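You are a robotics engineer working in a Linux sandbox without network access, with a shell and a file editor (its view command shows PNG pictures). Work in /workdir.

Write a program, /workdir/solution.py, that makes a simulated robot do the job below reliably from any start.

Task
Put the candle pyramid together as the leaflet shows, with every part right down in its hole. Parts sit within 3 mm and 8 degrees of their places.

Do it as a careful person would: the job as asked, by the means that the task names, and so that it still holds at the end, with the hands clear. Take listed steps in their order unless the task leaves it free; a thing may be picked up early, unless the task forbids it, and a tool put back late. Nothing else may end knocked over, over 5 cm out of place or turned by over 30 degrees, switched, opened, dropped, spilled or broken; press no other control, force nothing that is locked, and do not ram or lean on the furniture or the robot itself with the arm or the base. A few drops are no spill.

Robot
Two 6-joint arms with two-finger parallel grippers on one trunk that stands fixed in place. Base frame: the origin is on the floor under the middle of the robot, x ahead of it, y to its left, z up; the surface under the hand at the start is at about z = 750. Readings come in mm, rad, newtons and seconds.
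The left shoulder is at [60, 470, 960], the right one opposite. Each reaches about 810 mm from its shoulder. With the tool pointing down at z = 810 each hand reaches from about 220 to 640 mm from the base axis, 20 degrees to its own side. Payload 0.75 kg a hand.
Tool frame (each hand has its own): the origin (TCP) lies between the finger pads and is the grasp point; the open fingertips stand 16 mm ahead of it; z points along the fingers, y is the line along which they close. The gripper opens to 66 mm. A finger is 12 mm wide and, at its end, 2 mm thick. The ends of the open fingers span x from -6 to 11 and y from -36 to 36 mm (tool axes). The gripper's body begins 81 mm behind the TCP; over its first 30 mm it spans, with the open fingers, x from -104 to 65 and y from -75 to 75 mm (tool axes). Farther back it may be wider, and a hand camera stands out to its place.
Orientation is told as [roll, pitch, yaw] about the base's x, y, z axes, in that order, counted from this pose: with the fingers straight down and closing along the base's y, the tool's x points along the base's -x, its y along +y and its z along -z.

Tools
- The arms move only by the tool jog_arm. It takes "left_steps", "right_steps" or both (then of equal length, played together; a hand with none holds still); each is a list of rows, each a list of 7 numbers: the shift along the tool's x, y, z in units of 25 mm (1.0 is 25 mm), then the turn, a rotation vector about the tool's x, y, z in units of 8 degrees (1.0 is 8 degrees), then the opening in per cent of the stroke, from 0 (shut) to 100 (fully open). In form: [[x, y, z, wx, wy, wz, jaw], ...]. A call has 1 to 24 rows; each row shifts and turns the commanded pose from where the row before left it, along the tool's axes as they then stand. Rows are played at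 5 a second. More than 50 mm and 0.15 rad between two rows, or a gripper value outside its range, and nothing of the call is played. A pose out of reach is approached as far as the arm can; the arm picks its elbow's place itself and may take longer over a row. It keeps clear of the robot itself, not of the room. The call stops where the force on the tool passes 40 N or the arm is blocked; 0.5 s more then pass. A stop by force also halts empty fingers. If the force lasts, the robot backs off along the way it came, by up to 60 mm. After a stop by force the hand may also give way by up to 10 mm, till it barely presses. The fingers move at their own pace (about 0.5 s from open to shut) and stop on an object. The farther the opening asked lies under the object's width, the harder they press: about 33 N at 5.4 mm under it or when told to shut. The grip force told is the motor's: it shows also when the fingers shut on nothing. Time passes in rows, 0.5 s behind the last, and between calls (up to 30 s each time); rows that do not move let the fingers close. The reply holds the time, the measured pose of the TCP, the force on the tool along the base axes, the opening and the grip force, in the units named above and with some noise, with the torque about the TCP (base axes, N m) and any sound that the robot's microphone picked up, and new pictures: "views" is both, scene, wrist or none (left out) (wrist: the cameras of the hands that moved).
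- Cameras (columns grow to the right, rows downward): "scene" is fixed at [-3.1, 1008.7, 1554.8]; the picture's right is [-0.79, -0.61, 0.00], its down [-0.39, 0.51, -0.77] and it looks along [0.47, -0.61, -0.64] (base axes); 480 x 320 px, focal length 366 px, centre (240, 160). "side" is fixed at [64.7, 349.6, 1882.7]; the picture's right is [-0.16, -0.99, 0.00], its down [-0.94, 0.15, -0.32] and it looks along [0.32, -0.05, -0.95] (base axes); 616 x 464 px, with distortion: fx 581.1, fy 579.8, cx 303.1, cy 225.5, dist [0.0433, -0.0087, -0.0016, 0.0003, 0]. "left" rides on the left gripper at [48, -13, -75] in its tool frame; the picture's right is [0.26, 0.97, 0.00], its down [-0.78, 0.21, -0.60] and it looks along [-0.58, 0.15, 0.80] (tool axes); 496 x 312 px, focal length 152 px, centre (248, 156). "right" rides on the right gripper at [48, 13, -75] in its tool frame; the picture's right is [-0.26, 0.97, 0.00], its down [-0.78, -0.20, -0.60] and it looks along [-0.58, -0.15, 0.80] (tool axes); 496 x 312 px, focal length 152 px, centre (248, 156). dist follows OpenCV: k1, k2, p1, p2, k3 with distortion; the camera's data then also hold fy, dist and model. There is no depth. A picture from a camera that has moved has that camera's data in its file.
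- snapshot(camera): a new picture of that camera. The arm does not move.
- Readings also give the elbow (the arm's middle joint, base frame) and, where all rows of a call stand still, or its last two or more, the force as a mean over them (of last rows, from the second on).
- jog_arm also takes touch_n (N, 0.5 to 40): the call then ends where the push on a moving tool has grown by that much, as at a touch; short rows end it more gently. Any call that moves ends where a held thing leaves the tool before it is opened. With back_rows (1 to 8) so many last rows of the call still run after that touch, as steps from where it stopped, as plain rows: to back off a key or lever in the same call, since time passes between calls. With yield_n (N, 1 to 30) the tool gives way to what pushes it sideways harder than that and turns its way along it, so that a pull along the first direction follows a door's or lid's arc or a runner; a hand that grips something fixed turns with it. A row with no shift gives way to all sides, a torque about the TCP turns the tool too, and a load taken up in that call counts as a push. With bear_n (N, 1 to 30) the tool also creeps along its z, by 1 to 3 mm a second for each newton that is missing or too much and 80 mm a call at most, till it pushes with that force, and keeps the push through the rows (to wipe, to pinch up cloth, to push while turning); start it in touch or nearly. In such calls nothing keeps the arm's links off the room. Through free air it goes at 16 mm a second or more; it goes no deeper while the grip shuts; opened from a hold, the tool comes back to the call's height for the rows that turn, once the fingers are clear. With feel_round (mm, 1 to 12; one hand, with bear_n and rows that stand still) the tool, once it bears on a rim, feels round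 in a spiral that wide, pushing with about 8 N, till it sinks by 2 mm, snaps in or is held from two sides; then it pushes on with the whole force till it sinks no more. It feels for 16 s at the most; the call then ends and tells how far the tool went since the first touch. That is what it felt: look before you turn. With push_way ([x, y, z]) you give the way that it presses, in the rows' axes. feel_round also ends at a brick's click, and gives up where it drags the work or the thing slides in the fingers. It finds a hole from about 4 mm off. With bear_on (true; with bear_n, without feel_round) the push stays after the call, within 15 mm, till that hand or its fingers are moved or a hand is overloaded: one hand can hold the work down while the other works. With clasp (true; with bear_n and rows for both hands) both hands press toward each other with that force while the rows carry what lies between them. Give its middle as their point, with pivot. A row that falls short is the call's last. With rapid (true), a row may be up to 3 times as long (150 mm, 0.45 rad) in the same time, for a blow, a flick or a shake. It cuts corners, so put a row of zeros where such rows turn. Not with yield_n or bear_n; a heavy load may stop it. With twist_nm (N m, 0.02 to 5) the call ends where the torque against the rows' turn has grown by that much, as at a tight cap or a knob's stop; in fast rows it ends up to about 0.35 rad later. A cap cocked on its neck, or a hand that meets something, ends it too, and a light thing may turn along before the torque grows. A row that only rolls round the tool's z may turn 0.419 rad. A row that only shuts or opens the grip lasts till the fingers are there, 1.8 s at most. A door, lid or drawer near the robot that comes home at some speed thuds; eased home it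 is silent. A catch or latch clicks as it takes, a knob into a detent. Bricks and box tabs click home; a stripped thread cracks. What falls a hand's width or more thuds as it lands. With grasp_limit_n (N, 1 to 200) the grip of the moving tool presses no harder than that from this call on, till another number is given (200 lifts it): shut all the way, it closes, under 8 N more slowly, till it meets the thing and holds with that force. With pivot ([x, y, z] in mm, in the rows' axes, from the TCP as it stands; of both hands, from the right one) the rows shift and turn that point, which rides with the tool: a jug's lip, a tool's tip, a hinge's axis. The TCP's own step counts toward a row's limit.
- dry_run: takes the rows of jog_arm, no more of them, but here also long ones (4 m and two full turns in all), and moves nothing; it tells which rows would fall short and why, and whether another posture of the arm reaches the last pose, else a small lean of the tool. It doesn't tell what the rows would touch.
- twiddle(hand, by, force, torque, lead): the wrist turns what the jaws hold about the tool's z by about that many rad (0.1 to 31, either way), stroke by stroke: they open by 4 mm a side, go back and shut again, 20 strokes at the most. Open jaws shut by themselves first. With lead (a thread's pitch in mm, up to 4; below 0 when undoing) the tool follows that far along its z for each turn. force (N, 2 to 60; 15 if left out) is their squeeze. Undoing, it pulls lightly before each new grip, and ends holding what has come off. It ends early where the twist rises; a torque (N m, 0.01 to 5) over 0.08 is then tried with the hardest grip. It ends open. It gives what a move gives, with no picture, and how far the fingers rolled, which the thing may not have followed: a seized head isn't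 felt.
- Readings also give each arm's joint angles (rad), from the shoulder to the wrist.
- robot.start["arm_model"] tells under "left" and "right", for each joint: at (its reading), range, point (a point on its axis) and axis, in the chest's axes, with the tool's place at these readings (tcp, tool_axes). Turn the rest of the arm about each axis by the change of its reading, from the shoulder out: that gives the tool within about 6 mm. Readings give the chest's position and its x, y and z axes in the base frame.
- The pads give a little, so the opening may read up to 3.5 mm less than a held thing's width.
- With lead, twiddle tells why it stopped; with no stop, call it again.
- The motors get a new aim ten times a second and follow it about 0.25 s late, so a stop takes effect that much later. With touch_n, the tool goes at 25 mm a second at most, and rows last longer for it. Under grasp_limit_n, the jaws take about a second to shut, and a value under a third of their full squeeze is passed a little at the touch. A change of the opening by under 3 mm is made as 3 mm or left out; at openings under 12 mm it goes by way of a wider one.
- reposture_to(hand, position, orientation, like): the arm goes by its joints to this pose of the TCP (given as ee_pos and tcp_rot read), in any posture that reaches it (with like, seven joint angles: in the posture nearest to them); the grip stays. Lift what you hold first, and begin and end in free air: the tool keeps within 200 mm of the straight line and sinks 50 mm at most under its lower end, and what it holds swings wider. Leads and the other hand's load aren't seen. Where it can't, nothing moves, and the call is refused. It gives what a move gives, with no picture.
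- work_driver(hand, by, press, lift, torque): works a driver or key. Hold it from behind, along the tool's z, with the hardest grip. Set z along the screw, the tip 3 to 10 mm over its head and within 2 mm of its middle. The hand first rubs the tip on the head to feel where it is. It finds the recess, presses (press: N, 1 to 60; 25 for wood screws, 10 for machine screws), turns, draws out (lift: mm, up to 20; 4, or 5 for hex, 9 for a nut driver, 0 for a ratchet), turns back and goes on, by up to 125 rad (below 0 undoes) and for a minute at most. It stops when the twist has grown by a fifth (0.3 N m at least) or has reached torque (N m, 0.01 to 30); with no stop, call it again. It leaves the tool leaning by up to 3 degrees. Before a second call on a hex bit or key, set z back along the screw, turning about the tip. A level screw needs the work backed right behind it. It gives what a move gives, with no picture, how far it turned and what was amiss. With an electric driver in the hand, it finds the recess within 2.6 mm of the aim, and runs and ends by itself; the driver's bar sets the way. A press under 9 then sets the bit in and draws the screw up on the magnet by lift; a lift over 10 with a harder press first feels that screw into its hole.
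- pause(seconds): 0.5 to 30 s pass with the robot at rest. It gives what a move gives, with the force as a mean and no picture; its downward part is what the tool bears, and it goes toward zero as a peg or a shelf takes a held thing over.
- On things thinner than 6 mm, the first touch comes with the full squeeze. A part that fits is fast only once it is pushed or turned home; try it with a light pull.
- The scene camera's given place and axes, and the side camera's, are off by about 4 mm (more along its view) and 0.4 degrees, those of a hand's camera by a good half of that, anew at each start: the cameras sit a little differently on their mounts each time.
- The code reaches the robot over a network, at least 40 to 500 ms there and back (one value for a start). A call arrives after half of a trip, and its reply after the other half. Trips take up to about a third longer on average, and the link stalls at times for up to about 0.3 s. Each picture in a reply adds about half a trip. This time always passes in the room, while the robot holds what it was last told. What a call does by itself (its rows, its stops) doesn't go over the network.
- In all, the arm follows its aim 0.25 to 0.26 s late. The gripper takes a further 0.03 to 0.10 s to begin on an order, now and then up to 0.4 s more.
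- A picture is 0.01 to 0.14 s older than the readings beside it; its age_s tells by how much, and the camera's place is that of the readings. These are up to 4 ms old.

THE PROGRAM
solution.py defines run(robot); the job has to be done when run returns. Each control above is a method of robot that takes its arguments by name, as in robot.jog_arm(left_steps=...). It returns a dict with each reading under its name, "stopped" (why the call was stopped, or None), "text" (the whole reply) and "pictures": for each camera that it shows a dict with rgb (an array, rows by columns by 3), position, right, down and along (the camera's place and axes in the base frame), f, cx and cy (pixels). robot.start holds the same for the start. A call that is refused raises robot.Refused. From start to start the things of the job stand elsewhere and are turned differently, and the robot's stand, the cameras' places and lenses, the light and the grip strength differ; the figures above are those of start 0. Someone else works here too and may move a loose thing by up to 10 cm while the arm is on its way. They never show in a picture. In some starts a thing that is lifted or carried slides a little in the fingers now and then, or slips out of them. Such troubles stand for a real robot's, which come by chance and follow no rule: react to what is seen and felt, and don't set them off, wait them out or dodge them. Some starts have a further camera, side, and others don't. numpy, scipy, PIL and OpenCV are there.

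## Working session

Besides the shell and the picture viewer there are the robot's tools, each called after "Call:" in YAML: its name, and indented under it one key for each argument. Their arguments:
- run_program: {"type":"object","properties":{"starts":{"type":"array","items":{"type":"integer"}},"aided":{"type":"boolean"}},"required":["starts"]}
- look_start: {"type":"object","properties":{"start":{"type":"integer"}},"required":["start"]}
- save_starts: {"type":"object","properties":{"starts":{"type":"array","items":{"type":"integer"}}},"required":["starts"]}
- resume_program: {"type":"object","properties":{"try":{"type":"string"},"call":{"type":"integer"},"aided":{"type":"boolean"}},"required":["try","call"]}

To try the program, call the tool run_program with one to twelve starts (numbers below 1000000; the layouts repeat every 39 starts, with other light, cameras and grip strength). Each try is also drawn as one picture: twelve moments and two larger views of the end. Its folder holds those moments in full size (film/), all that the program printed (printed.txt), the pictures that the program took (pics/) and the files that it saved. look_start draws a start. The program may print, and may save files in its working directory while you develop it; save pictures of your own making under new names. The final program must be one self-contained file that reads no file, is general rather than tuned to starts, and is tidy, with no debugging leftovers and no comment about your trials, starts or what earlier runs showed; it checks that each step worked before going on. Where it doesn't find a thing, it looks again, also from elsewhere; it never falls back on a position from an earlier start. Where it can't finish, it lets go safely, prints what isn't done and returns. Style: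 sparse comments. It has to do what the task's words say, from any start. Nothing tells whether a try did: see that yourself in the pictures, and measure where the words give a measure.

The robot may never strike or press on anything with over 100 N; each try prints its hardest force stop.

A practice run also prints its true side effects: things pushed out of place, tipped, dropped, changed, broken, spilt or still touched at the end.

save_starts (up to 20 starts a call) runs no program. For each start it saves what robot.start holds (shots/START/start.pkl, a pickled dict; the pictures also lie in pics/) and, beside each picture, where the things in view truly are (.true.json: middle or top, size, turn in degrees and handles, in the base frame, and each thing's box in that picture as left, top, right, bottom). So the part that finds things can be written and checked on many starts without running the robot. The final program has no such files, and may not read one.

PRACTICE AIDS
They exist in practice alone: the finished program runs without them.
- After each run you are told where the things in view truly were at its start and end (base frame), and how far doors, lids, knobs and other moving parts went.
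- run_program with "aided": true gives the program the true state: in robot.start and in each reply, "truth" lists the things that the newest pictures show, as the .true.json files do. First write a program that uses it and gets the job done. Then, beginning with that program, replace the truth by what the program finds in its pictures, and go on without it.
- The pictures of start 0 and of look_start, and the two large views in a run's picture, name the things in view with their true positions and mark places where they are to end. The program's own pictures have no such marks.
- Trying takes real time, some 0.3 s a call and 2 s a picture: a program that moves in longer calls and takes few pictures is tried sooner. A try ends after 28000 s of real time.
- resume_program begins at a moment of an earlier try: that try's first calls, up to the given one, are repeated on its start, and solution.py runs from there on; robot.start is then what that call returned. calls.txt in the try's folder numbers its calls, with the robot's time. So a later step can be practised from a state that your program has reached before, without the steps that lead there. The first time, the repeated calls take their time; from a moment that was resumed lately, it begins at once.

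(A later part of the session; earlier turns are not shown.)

```bash
cd /workdir && cat src/i_hands.py x6.py dev_trace.py
```

```text
# ---------------------------------------------------------------- taking and leaving parts

SHOULDER = np.eye(6)[1]
PECKS = [(0, 0), (0, 0), (1, 0), (-1, 0), (0, 1), (0, -1), (2, 0), (-2, 0), (1.2, 1.3), (-1.2, -1.3), (1.2, -1.3), (-1.2, 1.3)]


def matched(kind, T, like):
    """Among a part's equal poses, the one that is nearest to `like`."""
    if not kind.folds:
        return pose(T[:3, 3], swing(like[:3, 2], T[:3, 2]) @ like[:3, :3])
    return min((T @ spin(a) for a in kind.spins()), key=lambda U: norm(gap(U, like)[3:]))


def track(views, part, *drifts):
    """Fits a part to fresh views, allowing it ever larger moves. Tells how well they bear it out, None if it is hidden."""
    node, start, best = part.node, part.node.T, None
    if support(views, [node])[1] < 12:
        return None
    for k, drift in enumerate(drifts):
        node.T, cov = start, part.cov + drift
        if k:
            align(views, [node], node, cov)
        found = fit(views, [node], {node: (start, cov)}, ROUGH[2:] + FINE)[node]
        score = support(views, [node])[0]
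        if best is None or score > best[0] + 0.07:
            best = score, node.T, found
        if score > 0.8:
            break
    score, node.T, part.cov = best if best[0] > 0.4 else (best[0], start, part.cov)
    return score


def track_loose(view, part):
    key = part.node.T[:3, :3] @ part.kind.key
    score = track([view], part, about(spread(0.7, 1), key), about(spread(6, 10), key))
    if score is not None and score < 0.45:
        raise Lost(part)


def track_held(view, part):
    pad = PAD - part.node.T[:3, 3]
    score = track([view], part, about(spread((0.15, 0.1, 0.15), 0.4), pad), about(spread((4, 0.3, 4), (4, 10, 4)), pad))
    if score is not None and score < 0.4:
        track([view], part, about(spread(1, 1), pad), about(spread((5, 0.3, 5), (6, 30, 6)), pad))


def track_carrier(cell, view, seat):
    """The disc and the hub turn freely and have some play."""
    for part in cell.parts:
        if part.node is seat.on:
            track([view], part, spread(0.15, (0.3, 0.3, 3)), spread(0.3, (0.8, 0.8, 15)))


def take(cell, part, stance):
    """Grasps a part and lifts it clear. False if it turns out to lie otherwise than the plan assumed."""
    arm, grasp = stance.arm, stance.grasp

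    def goal(back):
        return shifted(matched(part.kind, part.world(), stance.T) @ grasp.T, stance.way * back)

    arm.opening = stance.opening / 0.66
    reach(cell, arm, goal(BACK_OFF))
    for back, tolerance in ((13, 1.5), (0, 0.7), (0, 0.7), (0, None)):
        track_loose(cell.look(arm), part)
        moved, left = gap(goal(0), stance.T @ grasp.T), gap(goal(0), arm.hand())
        if back and (norm(moved[:3]) > 4 or norm(moved[3:]) > 7 * DEG):
            return False
        if tolerance is None or norm(left[:3]) < 1.0:
            break
        slide(cell, arm, goal(back), 6.0, tolerance)
    T = inv(arm.hand()) @ part.world()
    cell.grip(arm, 0)
    if not -4.5 < arm.width - grasp.width < 2.5 or arm.width < 1.2:
        cell.grip(arm, stance.opening)
        slide(cell, arm, goal(BACK_OFF))
        raise Trouble('the grip on the %s is wrong' % part.kind.name)
    pinched = apply(matched(part.kind, T, inv(grasp.T)) @ grasp.T, PAD)
    T = shifted(T, -Y * pinched[1])
    part.hang(arm, T, about(spread((0.8, 0.3, 0.6), 2), PAD - T[:3, 3]))
    slide(cell, arm, shifted(arm.hand(), Z * stance.rise), 5.0)
    track_held(cell.look(arm), part)
    return True


def grasp_now(part, planned):
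    """The planned grasp, corrected to how the part hangs in the hand."""
    grasp = Grasp((0, 0, 0), 0, 0, planned.width, 0)
    grasp.T = inv(matched(part.kind, part.node.T, inv(planned.T)))
    return grasp


class Insertion:
    """Lowers a held part into a seat, aiming by the hand's camera and trying around the aim where a rim stops it."""

    def __init__(self, cell, part, seat, stance):
        self.cell, self.part, self.seat, self.stance, self.arm = cell, part, seat, stance, stance.arm
        self.offset = np.zeros(3)

    def goal(self, height):
        T = shifted(matched(self.part.kind, self.seat.world(), self.stance.T), Z * height + self.offset)
        return T @ grasp_now(self.part, self.stance.grasp).T

    def miss(self, T=None):
        """Where the part's tip is from the aim at the bottom of the seat."""
        return (self.part.world() if T is None else T)[:3, 3] - self.seat.world()[:3, 3] - self.offset

    def observe(self, pressed=False):
        view = self.cell.look(self.arm, pressed)
        track_carrier(self.cell, view, self.seat)
        track_held(view, self.part)
        return self.miss(self.part.node.world())

    def move(self, height, step=6.0):
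        slide(self.cell, self.arm, self.goal(height), step)

    def aim(self, gate):
        """Holds the tip where turning the shoulder alone takes it through the rim; gives that turn for each mm."""
        for _ in range(4):
            q, tip = solved(self.arm, self.goal(gate - 0.5)), self.part.node.T[:3, 3]
            arc = self.arm.jacobian(q, tip)[:3, 1]
            slide(self.cell, self.arm, self.arm.hand(q + SHOULDER * 3.5 / arc[2]), 4.0, 0.45, tip, unit(arc))
            miss = self.observe()
            if norm((miss + arc * (gate - 0.5 - miss[2]) / arc[2])[:2]) < 0.6 and 1 < miss[2] - gate < 5.5:
                break
        return SHOULDER / -arc[2]

    def enter(self, gate):
        ahead = unit((self.seat.world()[:3, 3] - apply(self.arm.hand(), self.arm.mount[:3, 3])) * (1, 1, 0))
        for a, b in PECKS:
            self.offset = a * ahead + b * np.cross(Z, ahead)
            down, start = self.aim(gate), self.arm.q
            length = self.miss()[2] - gate + 5
            self.cell.follow(self.arm, [start + down * length * share for share in (0.3, 0.65, 1)])
            if self.observe(True)[2] < gate - 2.5:
                return
            self.cell.follow(self.arm, [start - down])
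        raise Trouble('the %s does not go in' % self.part.kind.name)

    def sink(self, height):
        """Goes down in short steps for as long as the part follows."""
        while self.miss()[2] > height + 1:
            before = self.miss()[2]
            self.move(max(before - 6, height), 3.0)
            if self.miss()[2] > before - 0.4 * min(6, before - height):
                return

    def run(self):
        cell, arm, stance = self.cell, self.arm, self.stance
        reach(cell, arm, self.goal(stance.rise))
        self.observe()
        for gate in self.seat.gates or [0]:
            if self.miss()[2] > gate + HOVER + 8:
                self.move(gate + HOVER - 4, 5.0)
                self.observe()
            if gate:
                self.enter(gate)
        self.sink(-2.0)
        T = shifted(self.part.world(), -Z * self.miss()[2])
        cell.grip(arm, stance.opening)
        self.part.rest(T, spread(0.5, 1), self.seat.on)
        slide(cell, arm, shifted(arm.hand(), stance.way * BACK_OFF), 6.0)


def seated(cell, views, part, seat):
    """Measures a part that should be in a seat, and notes whether it is."""
    track_carrier(cell, views[0], seat)
    target = matched(part.kind, seat.world(), part.world())
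    part.rest(target, spread((0.3, 0.3, 2.5), (2, 2, 2)), seat.on)
    score = track(views, part, spread(0.1, 0.1), spread((4, 4, 7), 8))
    if score is not None and score < 0.45:
        raise Lost(part)
    d = gap(part.world(), target)
    good = norm(d[:2]) < 2 and d[2] < 2 and angle(part.world()[:3, 2], target[:3, 2]) < 7 * DEG
    part.seat = seat if good and seat.final else None
    return good


PARKS = {'left': (300, 620, 1060), 'right': (300, -520, 1060)}
LID = Shape().box(OTHER, (-290, 130), (-480, 440), (0, 175), edges=False).done()
SPOTS = {'left': ((-150, 300), (20, 320), (-160, 80), (-10, 0), (-170, -120), (0, -170)), 'right': ((-160, -360), (20, -350), (-80, -200))}

def park(cell, arm):
    travel(cell, arm, arm.solve(pose(PARKS[arm.side], tool(0))))

def run(robot):
    c = Cell(robot); L, R = c.arms
    c.calibrate(); c.find_kit(c.overview()); views = [c.look(L), c.look(R)]
    K = c.kit.T
    c.hazards = [(LID, K)]
    park(c, R)
    for arm in (L,):
        for x, y in SPOTS[arm.side]:
            q = vantage(c, arm, apply(K, (x, y, 20)), 270, lambda sight, far: far / 150 + 1.5 * abs(sight[2] + 0.85))
            if q is not None: travel(c, arm, q); views.append(c.look(arm))
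    f = Finder(c, views + c.overview()); f.search(); c.hazards = []; del f, views
    print('parts', len(c.parts))
    for kind in (DISC, FIR, SNOWMAN, POST, CROSS, CANDLE, HUB, VANE):
        for n in range(kind.count + 2):
            loose = [p for p in c.parts if p.kind is kind and not p.seat]
            if not loose: break
            best = None
            for seat in sorted(vacant(c, loose[0], seats_of(c, kind)), key=lambda s: -norm(s.world()[:3, 3] - L.shoulder)):
                for p in loose:
                    t = transfer(Site(c, L, p, p.world()), site_at(c, L, p, seat), best[0] if best else math.inf)
                    if t: best = (*t, p, seat)
                if best: break
            if not best: print('no plan', kind.name); break
            cost, a, b, p, seat = best
            if not take(c, p, a): continue
            Insertion(c, p, seat, b).run()
            seated(c, [c.look(L)], p, seat)
            if kind in (DISC, HUB):
                v = c.look(L); best = (-1,)
                for U in kind.look_alikes(p.node.T):
                    p.node.T = U; fit([v], [p.node], {p.node: (U, spread(0.3, (0.5, 0.5, 10)))}, ROUGH[2:] + FINE); s = support([v], [p.node])[0]
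                    if s > best[0]: best = (s, p.node.T)
                p.node.T = best[1]
    park(c, L)


_LOG = []
def _say(*a):
    s = ' '.join(x if isinstance(x, str) else 'None' if x is None else np.array2string(np.round(np.asarray(x, float), 2 if np.ndim(x) == 0 else 1), separator=',', max_line_width=200, formatter={'all': lambda v: '%g' % v}) for x in a)
    s = '%4d %s' % (getattr(_ROBOT[0], 'n', 0), s)
    _LOG.append(s)
    if type(_ROBOT[0]).__name__ != 'Replay':
        with open('trace.txt', 'a') as f: f.write(s + '\n')
_ROBOT = [None]
def _wrap(owner, name, after, before=None):
    f = owner[name] if isinstance(owner, dict) else getattr(owner, name)
    def g(*a, **k):
        if before: before(*a, **k)
        try: r = f(*a, **k)
        except Trouble as e: _say('!', name, str(e)); raise
        if after: after(r, *a, **k)
        return r
    if isinstance(owner, dict): owner[name] = g
    else: setattr(owner, name, g)
def _tilt(T): return angle(T[:3, 2], Z) / DEG
def _inhand(p, g):
    d = gap(grasp_now(p, g).T @ pose(PAD), g.T @ pose(PAD)); R = g.T[:3, :3]
    return np.r_[d[:3] @ R, d[3:] @ R / DEG]
_G = globals(); _S = [None]
_wrap(Cell, '__init__', None, lambda c, r: _ROBOT.__setitem__(0, r))
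_wrap(Cell, 'call', lambda r, c, name, **k: r.get('stopped') and _say('stopped', r['stopped']))
_wrap(Cell, 'look', lambda v, c, arm, *a: None if v.sure else _say('unsure look', v.score))
_wrap(_G, 'track', lambda r, *a: _S.append(r))
_wrap(_G, 'take', lambda r, c, p, s: _say('taken', 'w', s.arm.width, 'inhand', _inhand(p, s.grasp), 's', _S[-1]) if r else _say('replan'),
      lambda c, p, s: _say('== take', p.kind.name, s.arm.side, 'at', (inv(c.kit.T) @ p.world())[:3, 3].round(), 'tilt', round(_tilt(p.world())), 'grasp', apply(s.grasp.T, PAD).round(), round(_tilt(s.grasp.T @ spin(math.pi, X))), 'tool', round(180 - _tilt(s.T @ s.grasp.T)), 'open', s.opening, 'cost', s.cost, 't', s.arm.reply['time']))
_wrap(Insertion, 'observe', lambda r, i, pressed=False: _say('  pressed' if pressed else '  obs', r, 'rd', i.miss()[2], 'tilt', round(_tilt(i.part.node.world()), 1), 's', _S[-1], *(('off', i.offset[:2]) if i.offset.any() else ())))
_wrap(Insertion, 'sink', lambda r, i, h: _say('  sunk', i.miss(), 'F', i.arm.reply[i.arm.side + '_force']))
_wrap(Insertion, 'run', None, lambda i: _say('-- leave', 'final' if i.seat.final else 'relay', (inv(i.cell.kit.T) @ i.seat.world())[:3, 3].round(), 'tool', round(180 - _tilt(i.stance.T @ i.stance.grasp.T)), 'open', i.stance.opening, 'cost', i.stance.cost))
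_wrap(_G, 'seated', lambda r, c, v, p, s: _say('seated' if r else 'NOT SEATED', p.world()[:3, 3] - s.world()[:3, 3], 'tilt', round(_tilt(p.world()), 1), 's', _S[-1]))
```

```bash
cd /workdir && cat src/c_vision.py src/d_arm.py
```

```text
# ---------------------------------------------------------------- seeing

# Material, mean of (log R/G, log B/G, log brightness) against the mat's, Cholesky factor of the spread; in hundredths.
COLOURS = np.array([
    (MAT, 7, 1, -66, 10, 0, 7, -7, -8, 30),
    (MAT, 0, 1, 6, 7, 2, 4, 3, 2, 22),
    (TABLE, 92, -45, 7, 11, -6, 11, -2, -7, 37),
    (TABLE, 73, -44, 66, 11, -4, 7, 0, -1, 21),
    (RACK, 86, -23, -121, 12, -4, 12, 12, 6, 38),
    (RACK, 95, -26, -30, 8, -4, 8, -1, 2, 24),
    (BOARD, 132, -65, -13, 11, -4, 12, 0, 4, 18),
    (BOARD, 117, -43, -81, 20, -15, 15, -27, 20, 47),
    (BRASS, 113, -106, -101, 16, 6, 30, -11, -14, 24),
    (BRASS, 98, -98, -30, 13, -11, 26, -19, 12, 30),
    (CREAM, 43, 22, 128, 6, -1, 6, 1, -8, 20),
    (CREAM, 48, -6, 110, 7, -5, 11, 0, 9, 24),
    (CREAM, 59, -25, 64, 9, -6, 8, -21, 15, 35),
    (WHITE, 37, 36, 138, 6, -1, 5, -1, 3, 24),
    (WHITE, 49, 20, 106, 9, 0, 10, -1, 30, 32),
    (RED, 235, 6, -113, 25, 7, 12, 10, -11, 27),
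    (RED, 246, 12, -67, 28, 4, 7, -9, 0, 24),
    (RED, 242, 12, -21, 29, -2, 6, -4, 3, 15),
    (GREEN, -45, -64, -122, 21, 16, 15, -2, -6, 44),
    (GREEN, -58, -66, -44, 25, 22, 7, 22, 5, 34),
    (BLACK, 47, 20, -147, 6, -2, 7, -2, 3, 38),
    (BLACK, 54, 8, -3, 25, -23, 25, -44, 0, 76),
    (STEEL, 45, 0, -30, 12, -5, 18, 0, 0, 70),
], float)
RNG = np.random.default_rng(0)


class Node:
    """A pose relative to a parent, with the shape that stands there."""

    def __init__(self, T, parent=None, shape=None):
        self.T, self.parent, self.shape = T, parent, shape

    def world(self):
        return self.T if self.parent is None else self.parent.world() @ self.T

    def rides_on(self, node):
        return self is node or (self.parent is not None and self.parent.rides_on(node))


def spread(shift, turn):
    return np.diag(np.r_[np.broadcast_to(shift, 3), np.broadcast_to(turn, 3) * DEG] ** 2.0)


def mat_colour(rgb):
    r, g, b = rgb.reshape(-1, 3).T.astype(float)
    green = (g > 1.1 * r) & (g > 1.15 * b) & (g < 1.9 * r) & (g < 1.9 * b) & (g > 35)
    return np.median(rgb.reshape(-1, 3)[green], 0) if green.sum() > 1500 else None


def materials(rgb, mat):
    """For each pixel, how well it matches each material (0 to 255)."""
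    rgb = cv2.GaussianBlur(rgb.astype(np.float32), (0, 0), 0.5)
    log = (np.log((rgb + 12) / (340 - rgb)) - np.log((mat + 12) / (340 - mat))).astype(np.float32)
    mix = np.array([[1, -1, 0], [0, -1, 1], [1 / 3, 1 / 3, 1 / 3]])
    like = np.zeros((OTHER + 1, *rgb.shape[:2]), np.float32)
    for row in COLOURS:
        L = np.zeros((3, 3))
        L[np.tril_indices(3)] = row[4:] * 0.013
        d = cv2.transform(log, np.linalg.solve(L, np.c_[mix, -row[1:4] / 100]))
        t = 1 / (1 + cv2.transform(d * d, np.ones((1, 3)) / 6))
        like[int(row[0])] += (t * t) ** 2 * np.float32(np.linalg.det(L) ** -0.5)
    like[OTHER] = 0.15
    return (np.sqrt(like / like.sum(0)) * 255).astype(np.uint8)


class View:
    """One picture, the node of its camera and the nodes of the things that stood there."""

    def __init__(self, picture, camera, mat, bodies, hand=None):
        self.rgb, self.camera, self.bodies, self.hand = picture['rgb'], camera, bodies, hand
        self.f = np.array([picture['f'], picture.get('fy', picture['f'])])
        self.c = np.array([picture['cx'], picture['cy']]) - 0.5
        if picture.get('dist') is not None:
            lens = np.array([[self.f[0], 0, self.c[0]], [0, self.f[1], self.c[1]], [0, 0, 1]])
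            self.rgb = cv2.undistort(self.rgb, lens, np.array(picture['dist'], float))
        self.size = np.array(self.rgb.shape[1::-1]) - (0, 12 if hand else 0)
        self.match = materials(self.rgb, mat)

    def eye(self):
        return self.camera.world()[:3, 3]

    def project(self, P):
        Q = apply(inv(self.camera.world()), P)
        return Q[..., :2] / np.maximum(Q[..., 2:], 1e-3) * self.f + self.c, Q[..., 2]

    def inside(self, uv, border=3):
        return ((uv > border) & (uv < self.size - 1 - border)).all(-1)

    def rays(self, uv):
        return unit(np.c_[(uv - self.c) / self.f, np.ones(len(uv))]) @ self.camera.world()[:3, :3].T

    def cast(self, uv, without=()):
        bodies = [b for b in self.bodies if b not in without]
        depth, colour, which = cast([(b.shape, b.world()) for b in bodies], self.eye(), self.rays(uv))
        return depth, colour, np.array([self.bodies.index(b) for b in bodies] + [-1])[which]

    def lookup(self, colour, uv):
        u, v = (np.clip(np.rint(uv[..., k]), 0, self.size[k] - 1).astype(int) for k in (0, 1))
        return self.match[colour, v, u] * np.float32(1 / 255)


class Edges:
    """Points on the outlines of some bodies that a view should show, with the materials on both sides."""

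    def __init__(self, view, targets, spacing=2.0):
        self.view, eye = view, view.eye()
        found = [np.zeros((0, 11))]
        for body in targets:
            if body in view.bodies:
                T = body.world()
                P, tangent, out, step, mark, usable = body.shape.outline(apply(inv(T), eye))
                W = apply(T, P)
                uv, depth = view.project(W)
                k = np.nonzero(usable & (depth > 10) & view.inside(uv))[0]
                along, across = (view.project(W[k] + 0.1 * d[k] @ T[:3, :3].T)[0] - uv[k] for d in (tangent, out))
                n = unit(along[:, ::-1] * (1, -1))
                n *= np.sign(dot(n, across))[:, None]
                length = np.linalg.norm(along, axis=1) * 10 * step[k]
                rows = np.c_[W[k], uv[k], n, mark[k], depth[k], np.full(len(k), view.bodies.index(body)), length]
                found.append(rows[k * 0.618034 % 1 < length / spacing])
        rows = np.vstack(found)
        n, mark = len(rows), rows[:, 7] >= 0
        depth, colour, which = view.cast(np.vstack([rows[:, 3:5] - 0.3 * rows[:, 5:7], rows[:, 3:5] + 0.9 * rows[:, 5:7]]))
        far = np.linalg.norm(rows[:, :3] - eye, axis=1)
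        seen = (which[:n] == rows[:, 9]) & (np.abs(depth[:n] - far) < 6 + 0.06 * far)
        seen &= mark | ((depth[n:] > far - 1) & (colour[n:] != colour[:n]))
        self.inner, self.outer = np.where(mark, rows[:, 7], colour[:n]).astype(int)[seen], colour[n:][seen]
        rows = rows[seen]
        self.W, self.uv, self.normal, self.depth = rows[:, :3], rows[:, 3:5], rows[:, 5:7], rows[:, 8]
        self.body = rows[:, 9].astype(int)

    def rates(self, node, way):
        """Pixels that each point moves along `way` per nudge of a node."""
        view = self.view
        g = np.c_[way * view.f, -dot(way, self.uv - view.c)] / self.depth[:, None] @ view.camera.world()[:3, :3].T
        frame = np.eye(3) if node.parent is None else node.parent.world()[:3, :3]
        sign = np.array([b.rides_on(node) for b in view.bodies], float)[self.body] - view.camera.rides_on(node)
        return np.c_[g @ frame, np.cross(self.W - node.world()[:3, 3], g) @ frame] * sign[:, None]

    def search(self, reach):
        """Offset of the best fitting edge along each normal, and its quality from 0 to 1."""
        s = np.arange(-reach - 3, reach + 3.1, 0.5)
        uv = (self.uv[:, None] + self.normal[:, None] * s[:, None]).astype(np.float32)
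        rgb = cv2.remap(self.view.rgb, uv[..., 0], uv[..., 1], cv2.INTER_CUBIC, borderMode=cv2.BORDER_REPLICATE)
        step = rgb[:, 2:].astype(np.float32) - rgb[:, :-2]
        sharp = np.linalg.norm(step, axis=2)
        a, b = self.view.lookup(self.inner[:, None], uv), self.view.lookup(self.outer[:, None], uv)
        a, b = a / (a + b + 0.15), b / (a + b + 0.15)
        a[(self.inner == HOLE) | (self.inner == STEEL)] = 0.6
        b = np.where((self.outer == OTHER)[:, None], 0.8 - 0.8 * a, b)
        i = np.arange(6, len(s) - 6)
        within, beyond = (a[:, i - 2] + a[:, i - 4]) / 2, (b[:, i + 3] + b[:, i + 5]) / 2
        peak = (sharp[:, i - 1] >= sharp[:, i - 2]) & (sharp[:, i - 1] > sharp[:, i])
        peak &= (self.inner != HOLE)[:, None] | (step[:, i - 1].sum(2) > 0)
        quality = peak * np.minimum(1.6 * within, 1) * np.minimum(0.25 + 1.3 * beyond, 1)
        quality *= np.clip((sharp[:, i - 1] - 3) / (sharp[:, i - 1] + 8) * 1.3, 0, 1)
        best, n = (quality * np.exp(-0.7 * (s[i] / reach) ** 2)).argmax(1), np.arange(len(a))
        lo, mid, hi = (sharp[n, i[best] - 1 + d] for d in (-1, 0, 1))
        return s[i[best]] + np.clip(0.25 * (lo - hi) / np.minimum(lo - 2 * mid + hi, -1e-6), -0.5, 0.5), quality[n, best]


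ROUGH, FINE = ((10, 5), (7, 3), (5, 2)), ((4, 1.5), (3, 1.0), (2, 0.6), (2, 0.5))


def fit(views, targets, priors, stages=FINE):
    """Moves the nodes in priors (node: mean, covariance) till the targets' outlines lie on the pictures' edges.

    Outlines may swell a little, in pixels and in mm, so that a part's thickness isn't taken for its distance."""
    nodes = list(priors)
    for reach, scale in stages:
        H, b = np.eye(6 * len(nodes) + 2) / 0.4 ** 2, np.zeros(6 * len(nodes) + 2)
        for k, (mean, cov) in enumerate(priors.values()):
            part = slice(6 * k, 6 * k + 6)
            H[part, part] = np.linalg.inv(cov)
            b[part] = H[part, part] @ gap(mean, nodes[k].T)
        rows = [np.zeros((0, len(b) + 2))]
        for view in views:
            e = Edges(view, targets)
            if len(e.uv):
                rates = [e.rates(node, e.normal) for node in nodes]
                rows.append(np.column_stack([*e.search(reach), *rates, np.ones(len(e.uv)), view.f[0] / e.depth]))
        rows = np.vstack(rows)
        r, quality, J, x = rows[:, 0], rows[:, 1], rows[:, 2:], np.zeros(len(b))
        for _ in range(3):
            w = quality / (1 + ((r - J @ x) / scale) ** 2) ** 2 / max(scale, 0.8) ** 2
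            total = H + J.T @ (J * w[:, None])
            x = np.linalg.solve(total, b + J.T @ (w * r))
        for node, d in zip(nodes, x[:-2].reshape(-1, 6)):
            node.T = nudge(node.T, d)
    cov = np.linalg.inv(total)
    return {node: cov[6 * k:6 * k + 6, 6 * k:6 * k + 6] for k, node in enumerate(nodes)}


def support(views, targets):
    """Share of the targets' outline that the pictures bear out, and the number of points tried."""
    good = count = 0
    for view in views:
        e = Edges(view, targets)
        if len(e.uv):
            r, quality = e.search(2)
            good += (np.minimum(quality * 2.5, 1) / (1 + (r / 0.9) ** 4)).sum()
            count += len(r)
    return good / (count + 3), count


def align(views, targets, node, cov, tries=500):
    """Coarse search for a node's pose by the materials on both sides of the outlines."""
    sets = []
    for view in views:
        e = Edges(view, targets, 4.0)
        k = RNG.permutation(len(e.uv))[:max(60, 300 // len(views))]
        if len(k):
            J = np.stack([e.rates(node, np.broadcast_to(way, e.uv.shape)) for way in np.eye(2)], 1)
            sets.append((view, e.uv[k], e.normal[k], J[k], e.inner[k], e.outer[k]))
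    best, root = np.zeros(6), np.linalg.cholesky(cov)
    for scale in (1.3, 1.0, 0.6, 0.35, 0.2, 0.1):
        x = best + RNG.normal(size=(tries, 6)) * RNG.uniform(0.3, scale + 0.3, (tries, 1)) * scale @ root.T
        x[0] = best
        score = -0.5 * (np.linalg.solve(root, x.T) ** 2).sum(0)
        for view, uv, normal, J, inner, outer in sets:
            at = uv + np.einsum('nij,tj->tni', J, x)
            margin = normal * (1.2 + 1.5 * scale)
            a, b = view.lookup(inner, at - margin), view.lookup(outer, at + margin)
            b = np.where(outer == OTHER, 1 - view.lookup(inner, at + margin), b)
            score += np.where(view.inside(at, 0), np.minimum(a + 0.1, 0.8) * np.minimum(b + 0.2, 0.8), 0.15).sum(1)
        best = x[score.argmax()]
    node.T = nudge(node.T, best)


# ---------------------------------------------------------------- the arms

def finger_shape(side):
    def inner(z):
        return 0.75 + 0.087 * (15 - z)

    mirror, s = np.diag([1.0, side, 1, 1]), Shape(1.5)
    blade = [(x, inner(18) + t, 18) for x in (-2.2, 7.8) for t in (0, 1.4)]
    blade += [(x, y, z) for x, z in ((-26.2, -53.9), (19.5, -39.4)) for y in (inner(z), 26.8)]
    knuckle = [(17.4 + 10 * math.cos(a), -48.8 + 10 * math.sin(a)) for a in np.radians([-70, -25, 15, 50, 85])]
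    s.hull(BLACK, apply(mirror, blade))
    s.hull(BLACK, apply(mirror, [(x, y, z) for x, z in knuckle + [(0, -50)] for y in (inner(z), 27)]), edges=False)
    s.box(BLACK, (-17, 19), (inner(-57), 27), (-90, -52), mirror, edges=False).done()
    s.edges = s.edges[(s.edges[:, 2] > -30) | ((s.edges[:, 2] > -48) & (s.edges[:, 0] < 0))]
    return s


FINGERS = {side: finger_shape(side) for side in (1, -1)}
PALM = Shape().box(OTHER, (-50, 50), (-75, 75), (-150, -81), edges=False).box(
    OTHER, (-104, 66), (-32, 32), (-150, -81), edges=False).box(
    OTHER, (32, 68), (-32, 32), (-90, -58), edges=False).lathe(OTHER, [(42, -235), (42, -150)]).done()
LINK = Shape().lathe(OTHER, [(50, -30), (50, 310)]).done()
# How far each joint rests from its aim after it has turned down, and up; and how far that may differ.
LAG = np.radians([[0.32, 1.6, 0.9, 0.13, 0.2, 0.25], [-0.27, 0.25, 0.1, -0.11, -0.07, -0.18]])
LAG_RANGE = np.radians([0.15, 0.6, 0.35, 0.08, 0.12, 0.12])
# Spread of the errors learnt from pictures: zero, give and gain of each joint, stand, tool, rest at this posture.
ERRORS = np.r_[np.array([1, 1, 1.2, 2.5, 2, 2.5, 0.01, 0.1, 0.2, 0.5, 0.7, 0.01, 0.4, 0.5, 0.3, 0.3, 0.5, 0.2]) * DEG,
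               5, 4, 4, np.full(3, 0.4 * DEG), 1, 1, 2.5, np.full(3, 0.3 * DEG), 1, 1, 1, np.full(3, 0.22 * DEG)]


class Arm:
    def __init__(self, robot, side):
        self.robot, self.side = robot, side
        model = robot.start['arm_model'][side]
        points, axes, at, ranges = (np.delete(model[k], 2, 0) for k in ('point', 'axis', 'at', 'range'))
        self.signs = np.where([1, 0, 0, 1, 0, 1], np.sign(axes[0, 2]), 1.0)
        self.shoulder = points[1] + robot.start['chest position']
        upper = points[2] - points[1]
        self.upper, self.fore, self.palm = norm(upper), norm(points[4] - points[2]), norm(model['tcp'] - points[4])
        self.crook = math.atan2((rot(-Z * at[0] * self.signs[0]) @ upper)[0], upper[2]) - at[1]
        self.low, self.high = ranges[:, 0] + 0.08, ranges[:, 1] - 0.08
        self.low[4] = 0.2
        self.lag = LAG.copy()
        self.errors, self.doubt = np.zeros(len(ERRORS)), np.diag(ERRORS ** 2)
        self.q, self.opening, self.node, self.body = None, 100.0, None, None
        self.read(robot.start)
        self.aim, self.in_step = self.q.copy(), False
        self.mount = inv(self.fk(self.q)) @ camera_pose(robot.start['pictures'][side])

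    def frames(self, q):
        waist = rot(Z * q[0])
        fore = waist @ rot(Y * (q[1] + q[2]))
        rolled = fore @ rot(Z * q[3])
        R = rolled @ rot(Y * q[4]) @ rot(Z * q[5])
        elbow = self.shoulder + waist @ (math.sin(q[1] + self.crook), 0, math.cos(q[1] + self.crook)) * self.upper
        wrist = elbow + fore[:, 2] * self.fore
        return (pose(wrist + R[:, 2] * self.palm, R), np.array([self.shoulder] * 2 + [elbow] + [wrist] * 3),
                np.array([Z, waist[:, 1], waist[:, 1], fore[:, 2], rolled[:, 1], R[:, 2]]))

    def fk(self, q):
        return self.frames(q)[0]

    def jacobian(self, q, point=(0, 0, 0)):
        T, points, axes = self.frames(q)
        return np.vstack([np.cross(axes, apply(T, point) - points).T, axes.T])

    def ik(self, T):
        w = T[:3, 3] - T[:3, 2] * self.palm - self.shoulder
        d, a, b = norm(w), self.upper, self.fore
        if not 100 < d < a + b - 0.5:
            return None
        down, q0 = math.atan2(math.hypot(w[0], w[1]), w[2]), math.atan2(w[1], w[0])
        q1 = down - math.acos((a * a + d * d - b * b) / (2 * a * d)) - self.crook
        pitch = down + math.acos((b * b + d * d - a * a) / (2 * b * d))
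        R = (rot(Z * q0) @ rot(Y * pitch)).T @ T[:3, :3]
        return np.array([q0, q1, pitch - q1, math.atan2(R[1, 2], R[0, 2]), math.acos(np.clip(R[2, 2], -1, 1)),
                         math.atan2(R[2, 1], -R[2, 0])])

    def weight(self, q):
        """Rough torque of the arm's own weight at each joint, in N m."""
        T, points, axes = self.frames(q)
        masses = ((8, (points[1] + 2 * points[2]) / 3, 1), (8, (points[2] + 2 * points[3]) / 3, 2),
                  (8.5, points[3] + 75 * T[:3, 2], 5))
        return sum(m / 1000 * dot(np.cross(Z, p - points), axes) * (np.arange(6) <= k) for m, p, k in masses)

    def lags(self, q):
        return self.lag * np.clip(np.abs(self.weight(q)) / (1, 6.5, 4.2, 1, 1, 1), (1, 0.3, 0.6, 1, 1, 1), (1, 2, 2, 1, 1, 1))

    def _joint_terms(self, q):
        return np.array([np.ones(6), self.weight(q), q - (0, 0.3, 1.3, 0, 1, 0)])

    def hand(self, q=None):
        """Where the tool truly is at these joint readings."""
        q, e = self.q if q is None else q, self.errors
        T = self.fk(q + (e[:18].reshape(3, 6) * self._joint_terms(q)).sum(0)) @ pose(e[24:27], rot(e[27:30]))
        return nudge(shifted(spin(1, e[21:24], self.shoulder) @ T, e[18:21]), e[30:])

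    def error_rates(self):
        T, J = self.fk(self.q), self.jacobian(self.q)
        stand = np.eye(6)
        stand[:3, 3:] = np.cross(np.eye(3), T[:3, 3] - self.shoulder).T
        return np.hstack([*(J * t for t in self._joint_terms(self.q)), stand, np.kron(np.eye(2), T[:3, :3]), np.eye(6)])

    def belief(self):
        H = self.error_rates()
        return self.hand(), H @ self.doubt @ H.T + spread(0.12, 0.03)

    def learn(self, T, cov):
        """Takes in the tool's pose and its covariance after a fit that began from belief()."""
        mean, before = self.belief()
        gain = self.doubt @ self.error_rates().T @ np.linalg.inv(before)
        self.errors = self.errors + gain @ gap(T, mean)
        self.doubt = self.doubt - gain @ (before - cov) @ gain.T
        self.errors[30:] += gap(T, self.hand())

    def solve(self, T):
        """Joint readings at which the tool truly stands at T, or None."""
        aim = T
        for _ in range(4):
            q = self.ik(aim)
            if q is None:
                return None
            aim = nudge(aim, gap(T, self.hand(q)))
        return q if (q > self.low).all() and (q < self.high).all() else None

    def read(self, reply):
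        q = np.delete(reply[self.side + '_joint angles'], 2) * self.signs
        roll, pitch, yaw = reply[self.side + '_tcp_rot']
        T = pose(reply[self.side + '_ee_pos'], rot(Z * yaw) @ rot(Y * pitch) @ rot(X * roll) @ np.diag([-1.0, 1, -1]))
        weights = np.array([8, 8, 8, 1500, 1500, 1500.0])
        J = self.jacobian(q) * weights[:, None]
        q = q + np.linalg.solve(J.T @ J + 2500 ** 2 * np.eye(6), J.T @ (weights * gap(T, self.fk(q))))
        if self.q is not None:
            keep = np.where(np.arange(len(ERRORS)) < 30, 1, math.exp(-norm(q - self.q) / 0.8))
            self.errors = self.errors * keep
            self.doubt = self.doubt * np.outer(keep, keep) + np.diag((1 - keep ** 2) * ERRORS ** 2)
        self.q, self.width, self.reply = q, reply[self.side + '_gripper_width'], reply

    def links(self, q=None):
        _, points, _ = self.frames(self.q if q is None else q)
        return [pose(a, swing(Z, b - a)) for a, b in (points[1:3], points[2:4])]


def camera_pose(picture):
    U, _, V = np.linalg.svd(np.c_[picture['right'], picture['down'], picture['along']])
    return pose(picture['position'], U @ V)


def finger_nodes(hand, width):
    return [Node(pose((0, side * width / 2, 0)), hand, shape) for side, shape in FINGERS.items()]
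```

```bash
cd /workdir && cat src/e_cell.py src/f_paths.py
```

```text
# ---------------------------------------------------------------- the robot in its room

MAT_HEIGHT = 762.0
KIT = kit_shape()
ROOM = Shape().box(TABLE, (-265, 135), (-560, 520), (-40, -12), edges=False).box(
    OTHER, (0, 6), (-232, 197), (-10, 300), pose((127, 0, -2), rot(Y * 22 * DEG)), edges=False).done()

STAND = Shape().box(OTHER, (-250, 172), (-620, 620), (-260, -126), edges=False).lathe(
    OTHER, [(85, -126), (85, 30)], (60, 470, 0)).lathe(OTHER, [(85, -126), (85, 30)], (60, -470, 0)).done()


class Trouble(Exception):
    pass


class Lost(Trouble):
    """A part isn't where it was believed to be."""

    def __init__(self, part):
        super().__init__('the %s is not where it was' % part.kind.name)
        self.part = part


class Part:
    """A part that lies loose on the kit, hangs in an arm's hand or sits in its seat."""

    def __init__(self, kind, T, cov, on):
        self.kind, self.node = kind, Node(None, None, kind.shape)
        self.rest(T, cov, on)

    def world(self):
        return self.node.world() if self.arm is None else self.arm.hand() @ self.node.T

    def rest(self, T, cov, on, seat=None):
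        self.node.T, self.node.parent = inv(on.world()) @ T, on
        self.cov, self.arm, self.seat = cov, None, seat

    def hang(self, arm, T, cov):
        self.node.T, self.node.parent = T, arm.node
        self.cov, self.arm, self.seat = cov, arm, None


class Seat:
    """A place for a part on the kit or on another part. `gates` are the heights over it where the part meets a rim."""

    def __init__(self, T, gates, on, final=False):
        self.T, self.gates, self.on, self.final = T, gates, on, final

    def world(self):
        return self.on.world() @ self.T


class Cell:
    def __init__(self, robot):
        self.robot, self.parts, self.hazards, self.mats = robot, [], [], {}
        self.left, self.right = self.arms = Arm(robot, 'left'), Arm(robot, 'right')
        self.kit, self.room = Node(np.eye(4), None, KIT), Node(np.eye(4), None, ROOM)
        self.stand = Node(pose(robot.start['chest position']), None, STAND)
        self.fixed = {name: Node(camera_pose(p)) for name, p in robot.start['pictures'].items()
                      if name not in ('left', 'right')}

    def other(self, arm):
        return self.right if arm is self.left else self.left

    def held(self, arm):
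        return next((part for part in self.parts if part.arm is arm), None)

    def call(self, name, **arguments):
        try:
            reply = getattr(self.robot, name)(**arguments)
        except self.robot.Refused as error:
            self.left.in_step = self.right.in_step = False
            raise Trouble('refused: %s' % error)
        if 'left_ee_pos' in reply:
            for arm in self.arms:
                arm.read(reply)
        return reply

    def play(self, arm, aims, **options):
        """Sends a row for each aim, given as joint angles. Tells whether all were played."""
        rows, T, ahead = [], arm.fk(arm.aim), list(aims)
        while ahead:
            step = inv(T) @ arm.fk(ahead[0])
            shift, turn = step[:3, 3], rotvec(step[:3, :3])
            if norm(shift) > 48 or norm(turn) > 0.14 or np.abs(ahead[0] - arm.aim).max() > 0.15:
                ahead.insert(0, (arm.aim + ahead[0]) / 2)
            else:
                rows.append([*(shift / 25).tolist(), *(turn / (8 * DEG)).tolist(), arm.opening])
                T, arm.aim = arm.fk(ahead[0]), ahead.pop(0)
        for k in range(0, len(rows), 24):
            reply = self.call('jog_arm', **{arm.side + '_steps': rows[k:k + 24]}, **options)
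            arm.in_step = not reply['stopped'] and 'out of reach' not in reply['text']
            if self.held(arm) and arm.width < 1.2:
                raise Lost(self.held(arm))
            if not arm.in_step:
                return False
        return True

    def resync(self, arm):
        """Sets the commanded pose, which is unknown at first and after a stop, to where the arm rests."""
        aim = arm.q - arm.lags(arm.q).mean(0)
        T = arm.fk(aim)
        R = T[:3, :3] @ np.diag([-1.0, 1, -1])
        turn = [math.atan2(R[2, 1], R[2, 2]), -math.asin(R[2, 0]), math.atan2(R[1, 0], R[0, 0])]
        self.call('reposture_to', hand=arm.side, position=T[:3, 3].tolist(), orientation=turn,
                  like=np.insert(aim * arm.signs, 2, 0).tolist())
        arm.aim, arm.in_step = aim, True

    def follow(self, arm, path, **options):
        """Takes the joints through these readings, leading each by its friction, and leaves them slack there."""
        if not arm.in_step:
            self.resync(arm)
        aims, last, way = [], arm.q, np.zeros(6)
        for q in path:
            moving = np.abs(q - last) > 0.05 * DEG
            way, last = np.where(moving, np.sign(q - last), way), np.where(moving, q, last)
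            down, up = arm.lags(q)
            aims.append(q - (down + up) / 2 + way * (down - up) / 2)
        far = np.abs(path[-1] - arm.q) > 1.5 * DEG
        done = self.play(arm, aims + [aims[-1], path[-1] - (down + up) / 2], **options)
        if done and np.abs(arm.q - path[-1]).max() < 1.2 * DEG:
            arm.lag += 0.15 * np.array([way < 0, way > 0]) * far * (arm.q - path[-1])
            arm.lag = np.clip(arm.lag, LAG - LAG_RANGE, LAG + LAG_RANGE)
        return done

    def settle(self, arm, goal, tolerance, point, loose=np.zeros(3)):
        """Frees the sticking joints with short kicks till a point on the tool is in place; `loose` matters less."""
        J, extra = arm.jacobian(goal, point), np.zeros(6)
        J = np.vstack([(np.eye(3) - 0.75 * np.outer(loose, loose)) @ J[:3], 35 * J[3:]])
        for _ in range(8):
            miss = goal - arm.q
            if norm(J[:3] @ miss) < tolerance and norm(J[3:] @ miss) < max(tolerance / 2, 0.4):
                return
            best = min((np.array(c, bool) for c in itertools.product((0, 1), repeat=6) if 0 < sum(c) <= 5),
                       key=lambda c: self._remainder(J, miss, c)[1] ** 2 + 0.07 * c.sum() + ((J * c * 0.06 * DEG) ** 2).sum())
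            step = self._remainder(J, miss, best)[0]
            down, up = arm.lags(arm.q)
            rest, way = arm.q - (down + up) / 2, np.sign(step)
            kick, before = way * ((down - up) / 2 + extra) + step, arm.q
            if not self.play(arm, [rest + kick, rest + kick, rest + step]):
                raise Trouble('the %s arm is held up' % arm.side)
            extra = np.where(best, np.where((arm.q - before) * way < 0.3 * np.abs(step), extra + 0.08 * DEG, 0), extra)

    @staticmethod
    def _remainder(J, miss, chosen):
        step = np.zeros(6)
        A = J[:, chosen]
        step[chosen] = np.linalg.solve(A.T @ A + 100 * np.eye(chosen.sum()), A.T @ J @ miss)
        return step, norm(J @ (miss - step))

    def grip(self, arm, width, **options):
        arm.opening = float(np.clip(width / 0.66, 0, 100))
        self.call('jog_arm', **{arm.side + '_steps': [[0] * 6 + [arm.opening]] * 3}, **options)

    def mat(self, name, picture):
        if name not in self.mats:
            colour = mat_colour(picture['rgb'])
            if colour is None:
                return next(iter(self.mats.values()), np.array([85.0, 115, 85]))
            self.mats[name] = colour
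        return self.mats[name]

    def calibrate(self):
        """Finds how each hand camera sits, from its view of the fingers at several openings."""
        cameras, views = [Node(arm.mount, Node(np.eye(4))) for arm in self.arms], ([], [])
        for opening in (22, 55, 100):
            rows = [[0] * 6 + [opening]] * 4
            pictures = self.call('jog_arm', left_steps=rows, right_steps=rows, views='wrist')['pictures']
            for arm, camera, seen in zip(self.arms, cameras, views):
                picture, fingers = pictures[arm.side], finger_nodes(camera.parent, arm.width)
                seen.append(View(picture, camera, self.mat(arm.side, picture), fingers, camera.parent))
        for arm, camera, seen in zip(self.arms, cameras, views):
            fingers = [b for view in seen for b in view.bodies]
            align(seen, fingers, camera, spread(2.5, 0.1))
            fit(seen, fingers, {camera: (arm.mount, spread(2.5, 0.12))}, ROUGH[1:] + FINE)
            arm.mount = camera.T

    def stage(self):
        """Fresh nodes for the hands as they stand, and all that a camera may see."""
        bodies = [self.kit, self.room, self.stand]
        for arm in self.arms:
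            arm.node = Node(arm.hand())
            bodies += finger_nodes(arm.node, arm.width) + [Node(T, None, LINK) for T in arm.links()]
            arm.body = Node(np.eye(4), arm.node, PALM)
            bodies.append(arm.body)
        for part in self.parts:
            if part.arm:
                part.node.parent = part.arm.node
        return bodies + [part.node for part in self.parts]

    def dress(self, views):
        """Brings earlier views up to date with the parts that are known now."""
        shapes = [kind.shape for kind in KINDS]
        for view in views:
            view.bodies = [b for b in view.bodies if b.shape not in shapes] + [p.node for p in self.parts if not p.arm]
        return views

    def find_kit(self, views):
        """Matches the kit's plan against the fixed cameras' pictures, laid flat on the table."""
        cell, half = 5.0, 110
        x, y = np.mgrid[-400:1400:cell, -900:1300:cell]
        floor = np.stack([x, y, np.full(x.shape, MAT_HEIGHT)], -1)
        green, brown = np.zeros((2, *x.shape), np.float32)
        for view in views:
            uv, depth = view.project(floor)
            seen = view.inside(uv) & (depth > 0)
            mat, wood = view.lookup(MAT, uv), np.maximum(view.lookup(RACK, uv), view.lookup(BOARD, uv))
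            green += seen * (mat - 0.7 * view.lookup(TABLE, uv))
            brown += seen * wood
        u, v = np.mgrid[-half:half + 1, -half:half + 1] * cell
        eye = np.array([0, 0, 2e4])
        plan = KIT.cast(eye, unit(np.stack([u, v, 0 * u], -1).reshape(-1, 3) - eye))[1].reshape(u.shape)
        rim = cv2.dilate((plan != OTHER).astype(np.uint8), np.ones((13, 13))) & (plan == OTHER)
        plans = (plan == MAT) - 2.0 * rim, 3.0 * ((plan == RACK) | (plan == BOARD))
        best = -np.inf
        for turn in range(0, 360, 3):
            warp = cv2.getRotationMatrix2D((half, half), turn, 1)
            score = sum(cv2.matchTemplate(seen, cv2.warpAffine(p.astype(np.float32), warp, p.shape), cv2.TM_CCORR)
                        for seen, p in zip((green, brown), plans))
            if score.max() > best:
                best, (i, j) = score.max(), np.unravel_index(score.argmax(), score.shape)
                self.kit.T = pose(floor[i + half, j + half], rot(Z * turn * DEG))
        cov = spread((10, 10, 0.01), (0.01, 0.01, 2))
        align(views, [self.kit], self.kit, cov)
        priors = {self.kit: (self.kit.T, cov), **{v.camera: (v.camera.T, spread(5, 0.5)) for v in views}}
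        fit(views, [self.kit], priors, ROUGH + FINE)
        self.room.T = self.kit.T
        return support(views, [self.kit])[0] > 0.4

    def overview(self):
        pictures = {name: self.call('snapshot', camera=name)['pictures'][name] for name in self.fixed}
        bodies = self.stage()
        return [View(p, self.fixed[name], self.mat(name, p), list(bodies)) for name, p in pictures.items()]

    def look(self, arm, pressed=False):
        """Takes the hand's picture and finds where the hand truly is against the kit; a pressed hand teaches nothing."""
        picture = self.call('snapshot', camera=arm.side)['pictures'][arm.side]
        bodies = [body for body in self.stage() if body is not arm.body]
        view = View(picture, Node(arm.mount, arm.node), self.mat(arm.side, picture), bodies, arm.node)
        mean, cov = arm.belief()
        cov = cov + pressed * spread(2, 0.6)
        vague = np.trace(cov[3:, 3:]) > (1.2 * DEG) ** 2
        for attempt in range(3):
            if vague or attempt:
                align([view], [self.kit], arm.node, cov if vague else cov + spread(5, 0.7) * attempt ** 2, 900)
            found = fit([view], [self.kit], {arm.node: (mean, cov)}, ROUGH[1:] + FINE)[arm.node]
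            view.score, count = support([view], [self.kit])
            view.sure = view.score > 0.55 and count > 40
            if view.sure:
                if not pressed:
                    arm.learn(arm.node.T, found)
                break
            arm.node.T = mean
        return view


# ---------------------------------------------------------------- keeping clear

def finger_cloud():
    fine, coarse = FINGERS[1].surface(3.5)[0], FINGERS[1].surface(8.0)[0]
    return np.vstack([fine[fine[:, 2] > -5], coarse[coarse[:, 2] <= -5]])


FINGER_CLOUD, PALM_CLOUD = finger_cloud(), PALM.surface(14.0)[0]


def finger_points(width):
    one = FINGER_CLOUD + (0, width / 2, 0)
    return np.vstack([one, one * (1, -1, 1)])


class Sweep:
    """How far a hand, with what it holds, keeps from everything else."""

    def __init__(self, cell, arm, width, held=None, ignore=(), extra=(), alone=False):
        self.arm = arm
        self.points = np.vstack([finger_points(width), PALM_CLOUD])
        self.margins = np.interp(self.points[:, 2], (-90, -50, 0, 18), (7, 3.5, 1.5, 0.5))
        if held is not None:
            self.points = np.vstack([self.points, held])
            self.margins = np.r_[self.margins, np.zeros(len(held))]
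        self.floor = cell.kit.T[2, 3] - 12
        bodies = [(b.shape, b.T) for b in (cell.kit, cell.room, cell.stand)] + list(extra)
        bodies += [(p.kind.shape, p.world()) for p in cell.parts if p not in ignore and p.arm is not arm
                   and not (alone and p.arm)]
        if not alone:
            other = cell.other(arm)
            bodies += hand_bodies(other, other.q, other.width)
        self.bodies = [(shape, inv(T), apply(T, shape.middle)) for shape, T in bodies]

    def room(self, q, T=None, enough=10.0):
        P = apply(self.arm.hand(q) if T is None else T, self.points)
        elbow, wrist = self.arm.frames(q)[1][2:4]
        P, margins = np.vstack([P, np.linspace(elbow, wrist, 8)]), np.r_[self.margins, np.full(8, 50)]
        least = min(enough, (P[:, 2] - self.floor - margins).min())
        for shape, back, middle in self.bodies:
            if least < -4:
                break
            near = dot(P - middle, P - middle) < (shape.radius + margins + least) ** 2
            if near.any():
                reach = margins[near].max() + least + 1
                least = min(least, (shape.distance(apply(back, P[near]), reach) - margins[near]).min())
        return least

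    def passes(self, a, b, need, slack):
        """Whether the straight way in joint space keeps `need` mm clear; less is asked near the given tight postures."""
        lever, s = np.array([700, 700, 600, 330, 330, 110.0]), 0.0
        length = norm((b - a) * lever) + 1e-6
        while s < 1:
            q = a + (b - a) * s
            wanted = min([need] + [room - 1 + 0.08 * norm((q - at) * lever) for at, room in slack])
            room = self.room(q, enough=45.0)
            if room < wanted:
                return False
            s += max(room - wanted / 2, 8) / length
        return True


def hand_bodies(arm, q, width):
    T = arm.hand(q)
    return [(PALM, T), *((s, T @ pose((0, side * width / 2, 0))) for side, s in FINGERS.items()),
            *((LINK, link) for link in arm.links(q))]


def sweep_now(cell, arm):
    part = cell.held(arm)
    width, held = (arm.width, apply(part.node.T, part.kind.points)) if part else (max(arm.width, arm.opening * 0.66), None)
    sweep = Sweep(cell, arm, width, held, extra=cell.hazards)
    return sweep if sweep.room(arm.q) > 0 else Sweep(cell, arm, width, held)


def route(sweep, start, goal):
    """Joint postures from start to goal that keep clear, by way of lifted ones where need be."""
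    arm = sweep.arm
    slack = [(q, sweep.room(q, enough=30.0)) for q in (start, goal)]

    def lifted(q, height, tries=0):
        T = arm.hand(q)
        inward = unit((arm.shoulder - T[:3, 3]) * (1, 1, 0))
        for share in (0, 0.3, 0.7):
            up = arm.solve(shifted(T, (Z + inward * share) * height))
            if up is not None and np.abs(up - q).max() < 1.2:
                break
        else:
            up = q - np.eye(6)[1] * height / 450
        return np.clip(up + RNG.normal(size=6) * (1, 1, 1, 1, 1, 0) * min(tries / 150, 0.3), arm.low, arm.high)

    ways = [[], *([lifted(start, h), lifted(goal, h)] for h in (40, 80, 130, 190))]
    ways = itertools.chain(ways, ([lifted(q, h, n * (h > 60)) for q, h in zip(
        (start, start, goal, goal), RNG.uniform((20, 70, 70, 20), (60, 260, 260, 60)))] for n in range(120)))
    for n, way in enumerate(ways):
        way = [start, *way, goal]
        if all(sweep.passes(a, b, 22 if n < 40 else 12, slack) for a, b in zip(way, way[1:])):
            return way
    raise Trouble('no clear way for the %s arm' % arm.side)


def travel(cell, arm, goal, short=False):
    """Goes to a posture; with `short`, only as far as there is ample room."""
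    for _ in range(3):
        cell.resync(arm)
        sweep = sweep_now(cell, arm)
        way, path = route(sweep, arm.q, goal), []
        for a, b in zip(way, way[1:]):
            count = 2 + int(max(norm(arm.fk(a)[:3, 3] - arm.fk(b)[:3, 3]) / 26, np.abs(b - a).max() / 0.085))
            path += [a + (b - a) * (0.5 * s + 1.5 * s * s - s ** 3) for s in np.arange(1, count + 1) / count]
        while short and path and sweep.room(path[-1], enough=16.0) < 16:
            path.pop()
        if not path or cell.follow(arm, path) and np.abs(arm.q - path[-1]).max() < 2.5 * DEG:
            return
    raise Trouble('the %s arm is held up' % arm.side)


def solved(arm, T):
    q = arm.solve(T)
    if q is None:
        raise Trouble('out of the reach of the %s arm' % arm.side)
    return q


def reach(cell, arm, T):
    """Goes to a pose; where that is tight, the hand takes its bearings first."""
    if sweep_now(cell, arm).room(solved(arm, T), enough=12.0) < 12:
        travel(cell, arm, solved(arm, T), short=True)
        cell.look(arm)
    travel(cell, arm, solved(arm, T))


def slide(cell, arm, goal, step=8.0, tolerance=None, point=PAD, loose=np.zeros(3)):
    """Moves the tool in a straight line, and then, if asked, trims till a point on it is within the tolerance."""
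    start = arm.hand()
    d = gap(goal, start)
    length = max(norm(d[:3]), norm(d[3:]) * 200)
    count = 1 + int(length / step)
    path = [solved(arm, nudge(start, d * k / count)) for k in range(1, count + 1)]
    if np.abs(np.diff([arm.q, *path], axis=0)).max() > 0.7:
        raise Trouble('no straight way for the %s arm' % arm.side)
    if (length > 3 or not tolerance or not arm.in_step) and not cell.follow(arm, path):
        raise Trouble('the %s arm is held up' % arm.side)
    if tolerance:
        cell.settle(arm, path[-1], tolerance, point, loose)


def vantage(cell, arm, target, distance, cost, sees=None):
    """A clear posture from which the hand's camera has the target in the open upper half of its picture."""
    sweep, found = Sweep(cell, arm, arm.width, extra=cell.hazards), []
    heading = math.atan2(*(target - arm.shoulder)[1::-1])
    for turn, slope, far, (u, v) in itertools.product(
            np.radians([0, -15, 15, -30, 30, -50, 50, -75, 75]), np.radians([5, 15, 25, 35, 45, 55, 65, 80]),
            distance * np.array([1, 1.3, 1.7, 2.3]), ((0, -0.3), (0, -0.6))):
        sight = rot(Z * (heading + turn)) @ (math.cos(slope), 0, -math.sin(slope))
        ray = arm.mount[:3, :3] @ unit((u, v, 1))
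        R = tool(heading + turn, math.pi / 2 - slope - math.atan2(-ray[0], ray[2]))
        R = swing(R @ ray, sight) @ R
        T = pose(target - far * sight - R @ arm.mount[:3, 3], R)
        if arm.ik(T) is not None:
            found.append((cost(sight, far) + 0.2 * abs(turn) - 0.2 * v, len(found), T))
    for _, _, T in sorted(found):
        q = arm.solve(T)
        if q is not None and sweep.room(q, T, 25.0) >= 25 and (sees is None or sees(apply(T, arm.mount[:3, 3]))):
            return q
    return None
```

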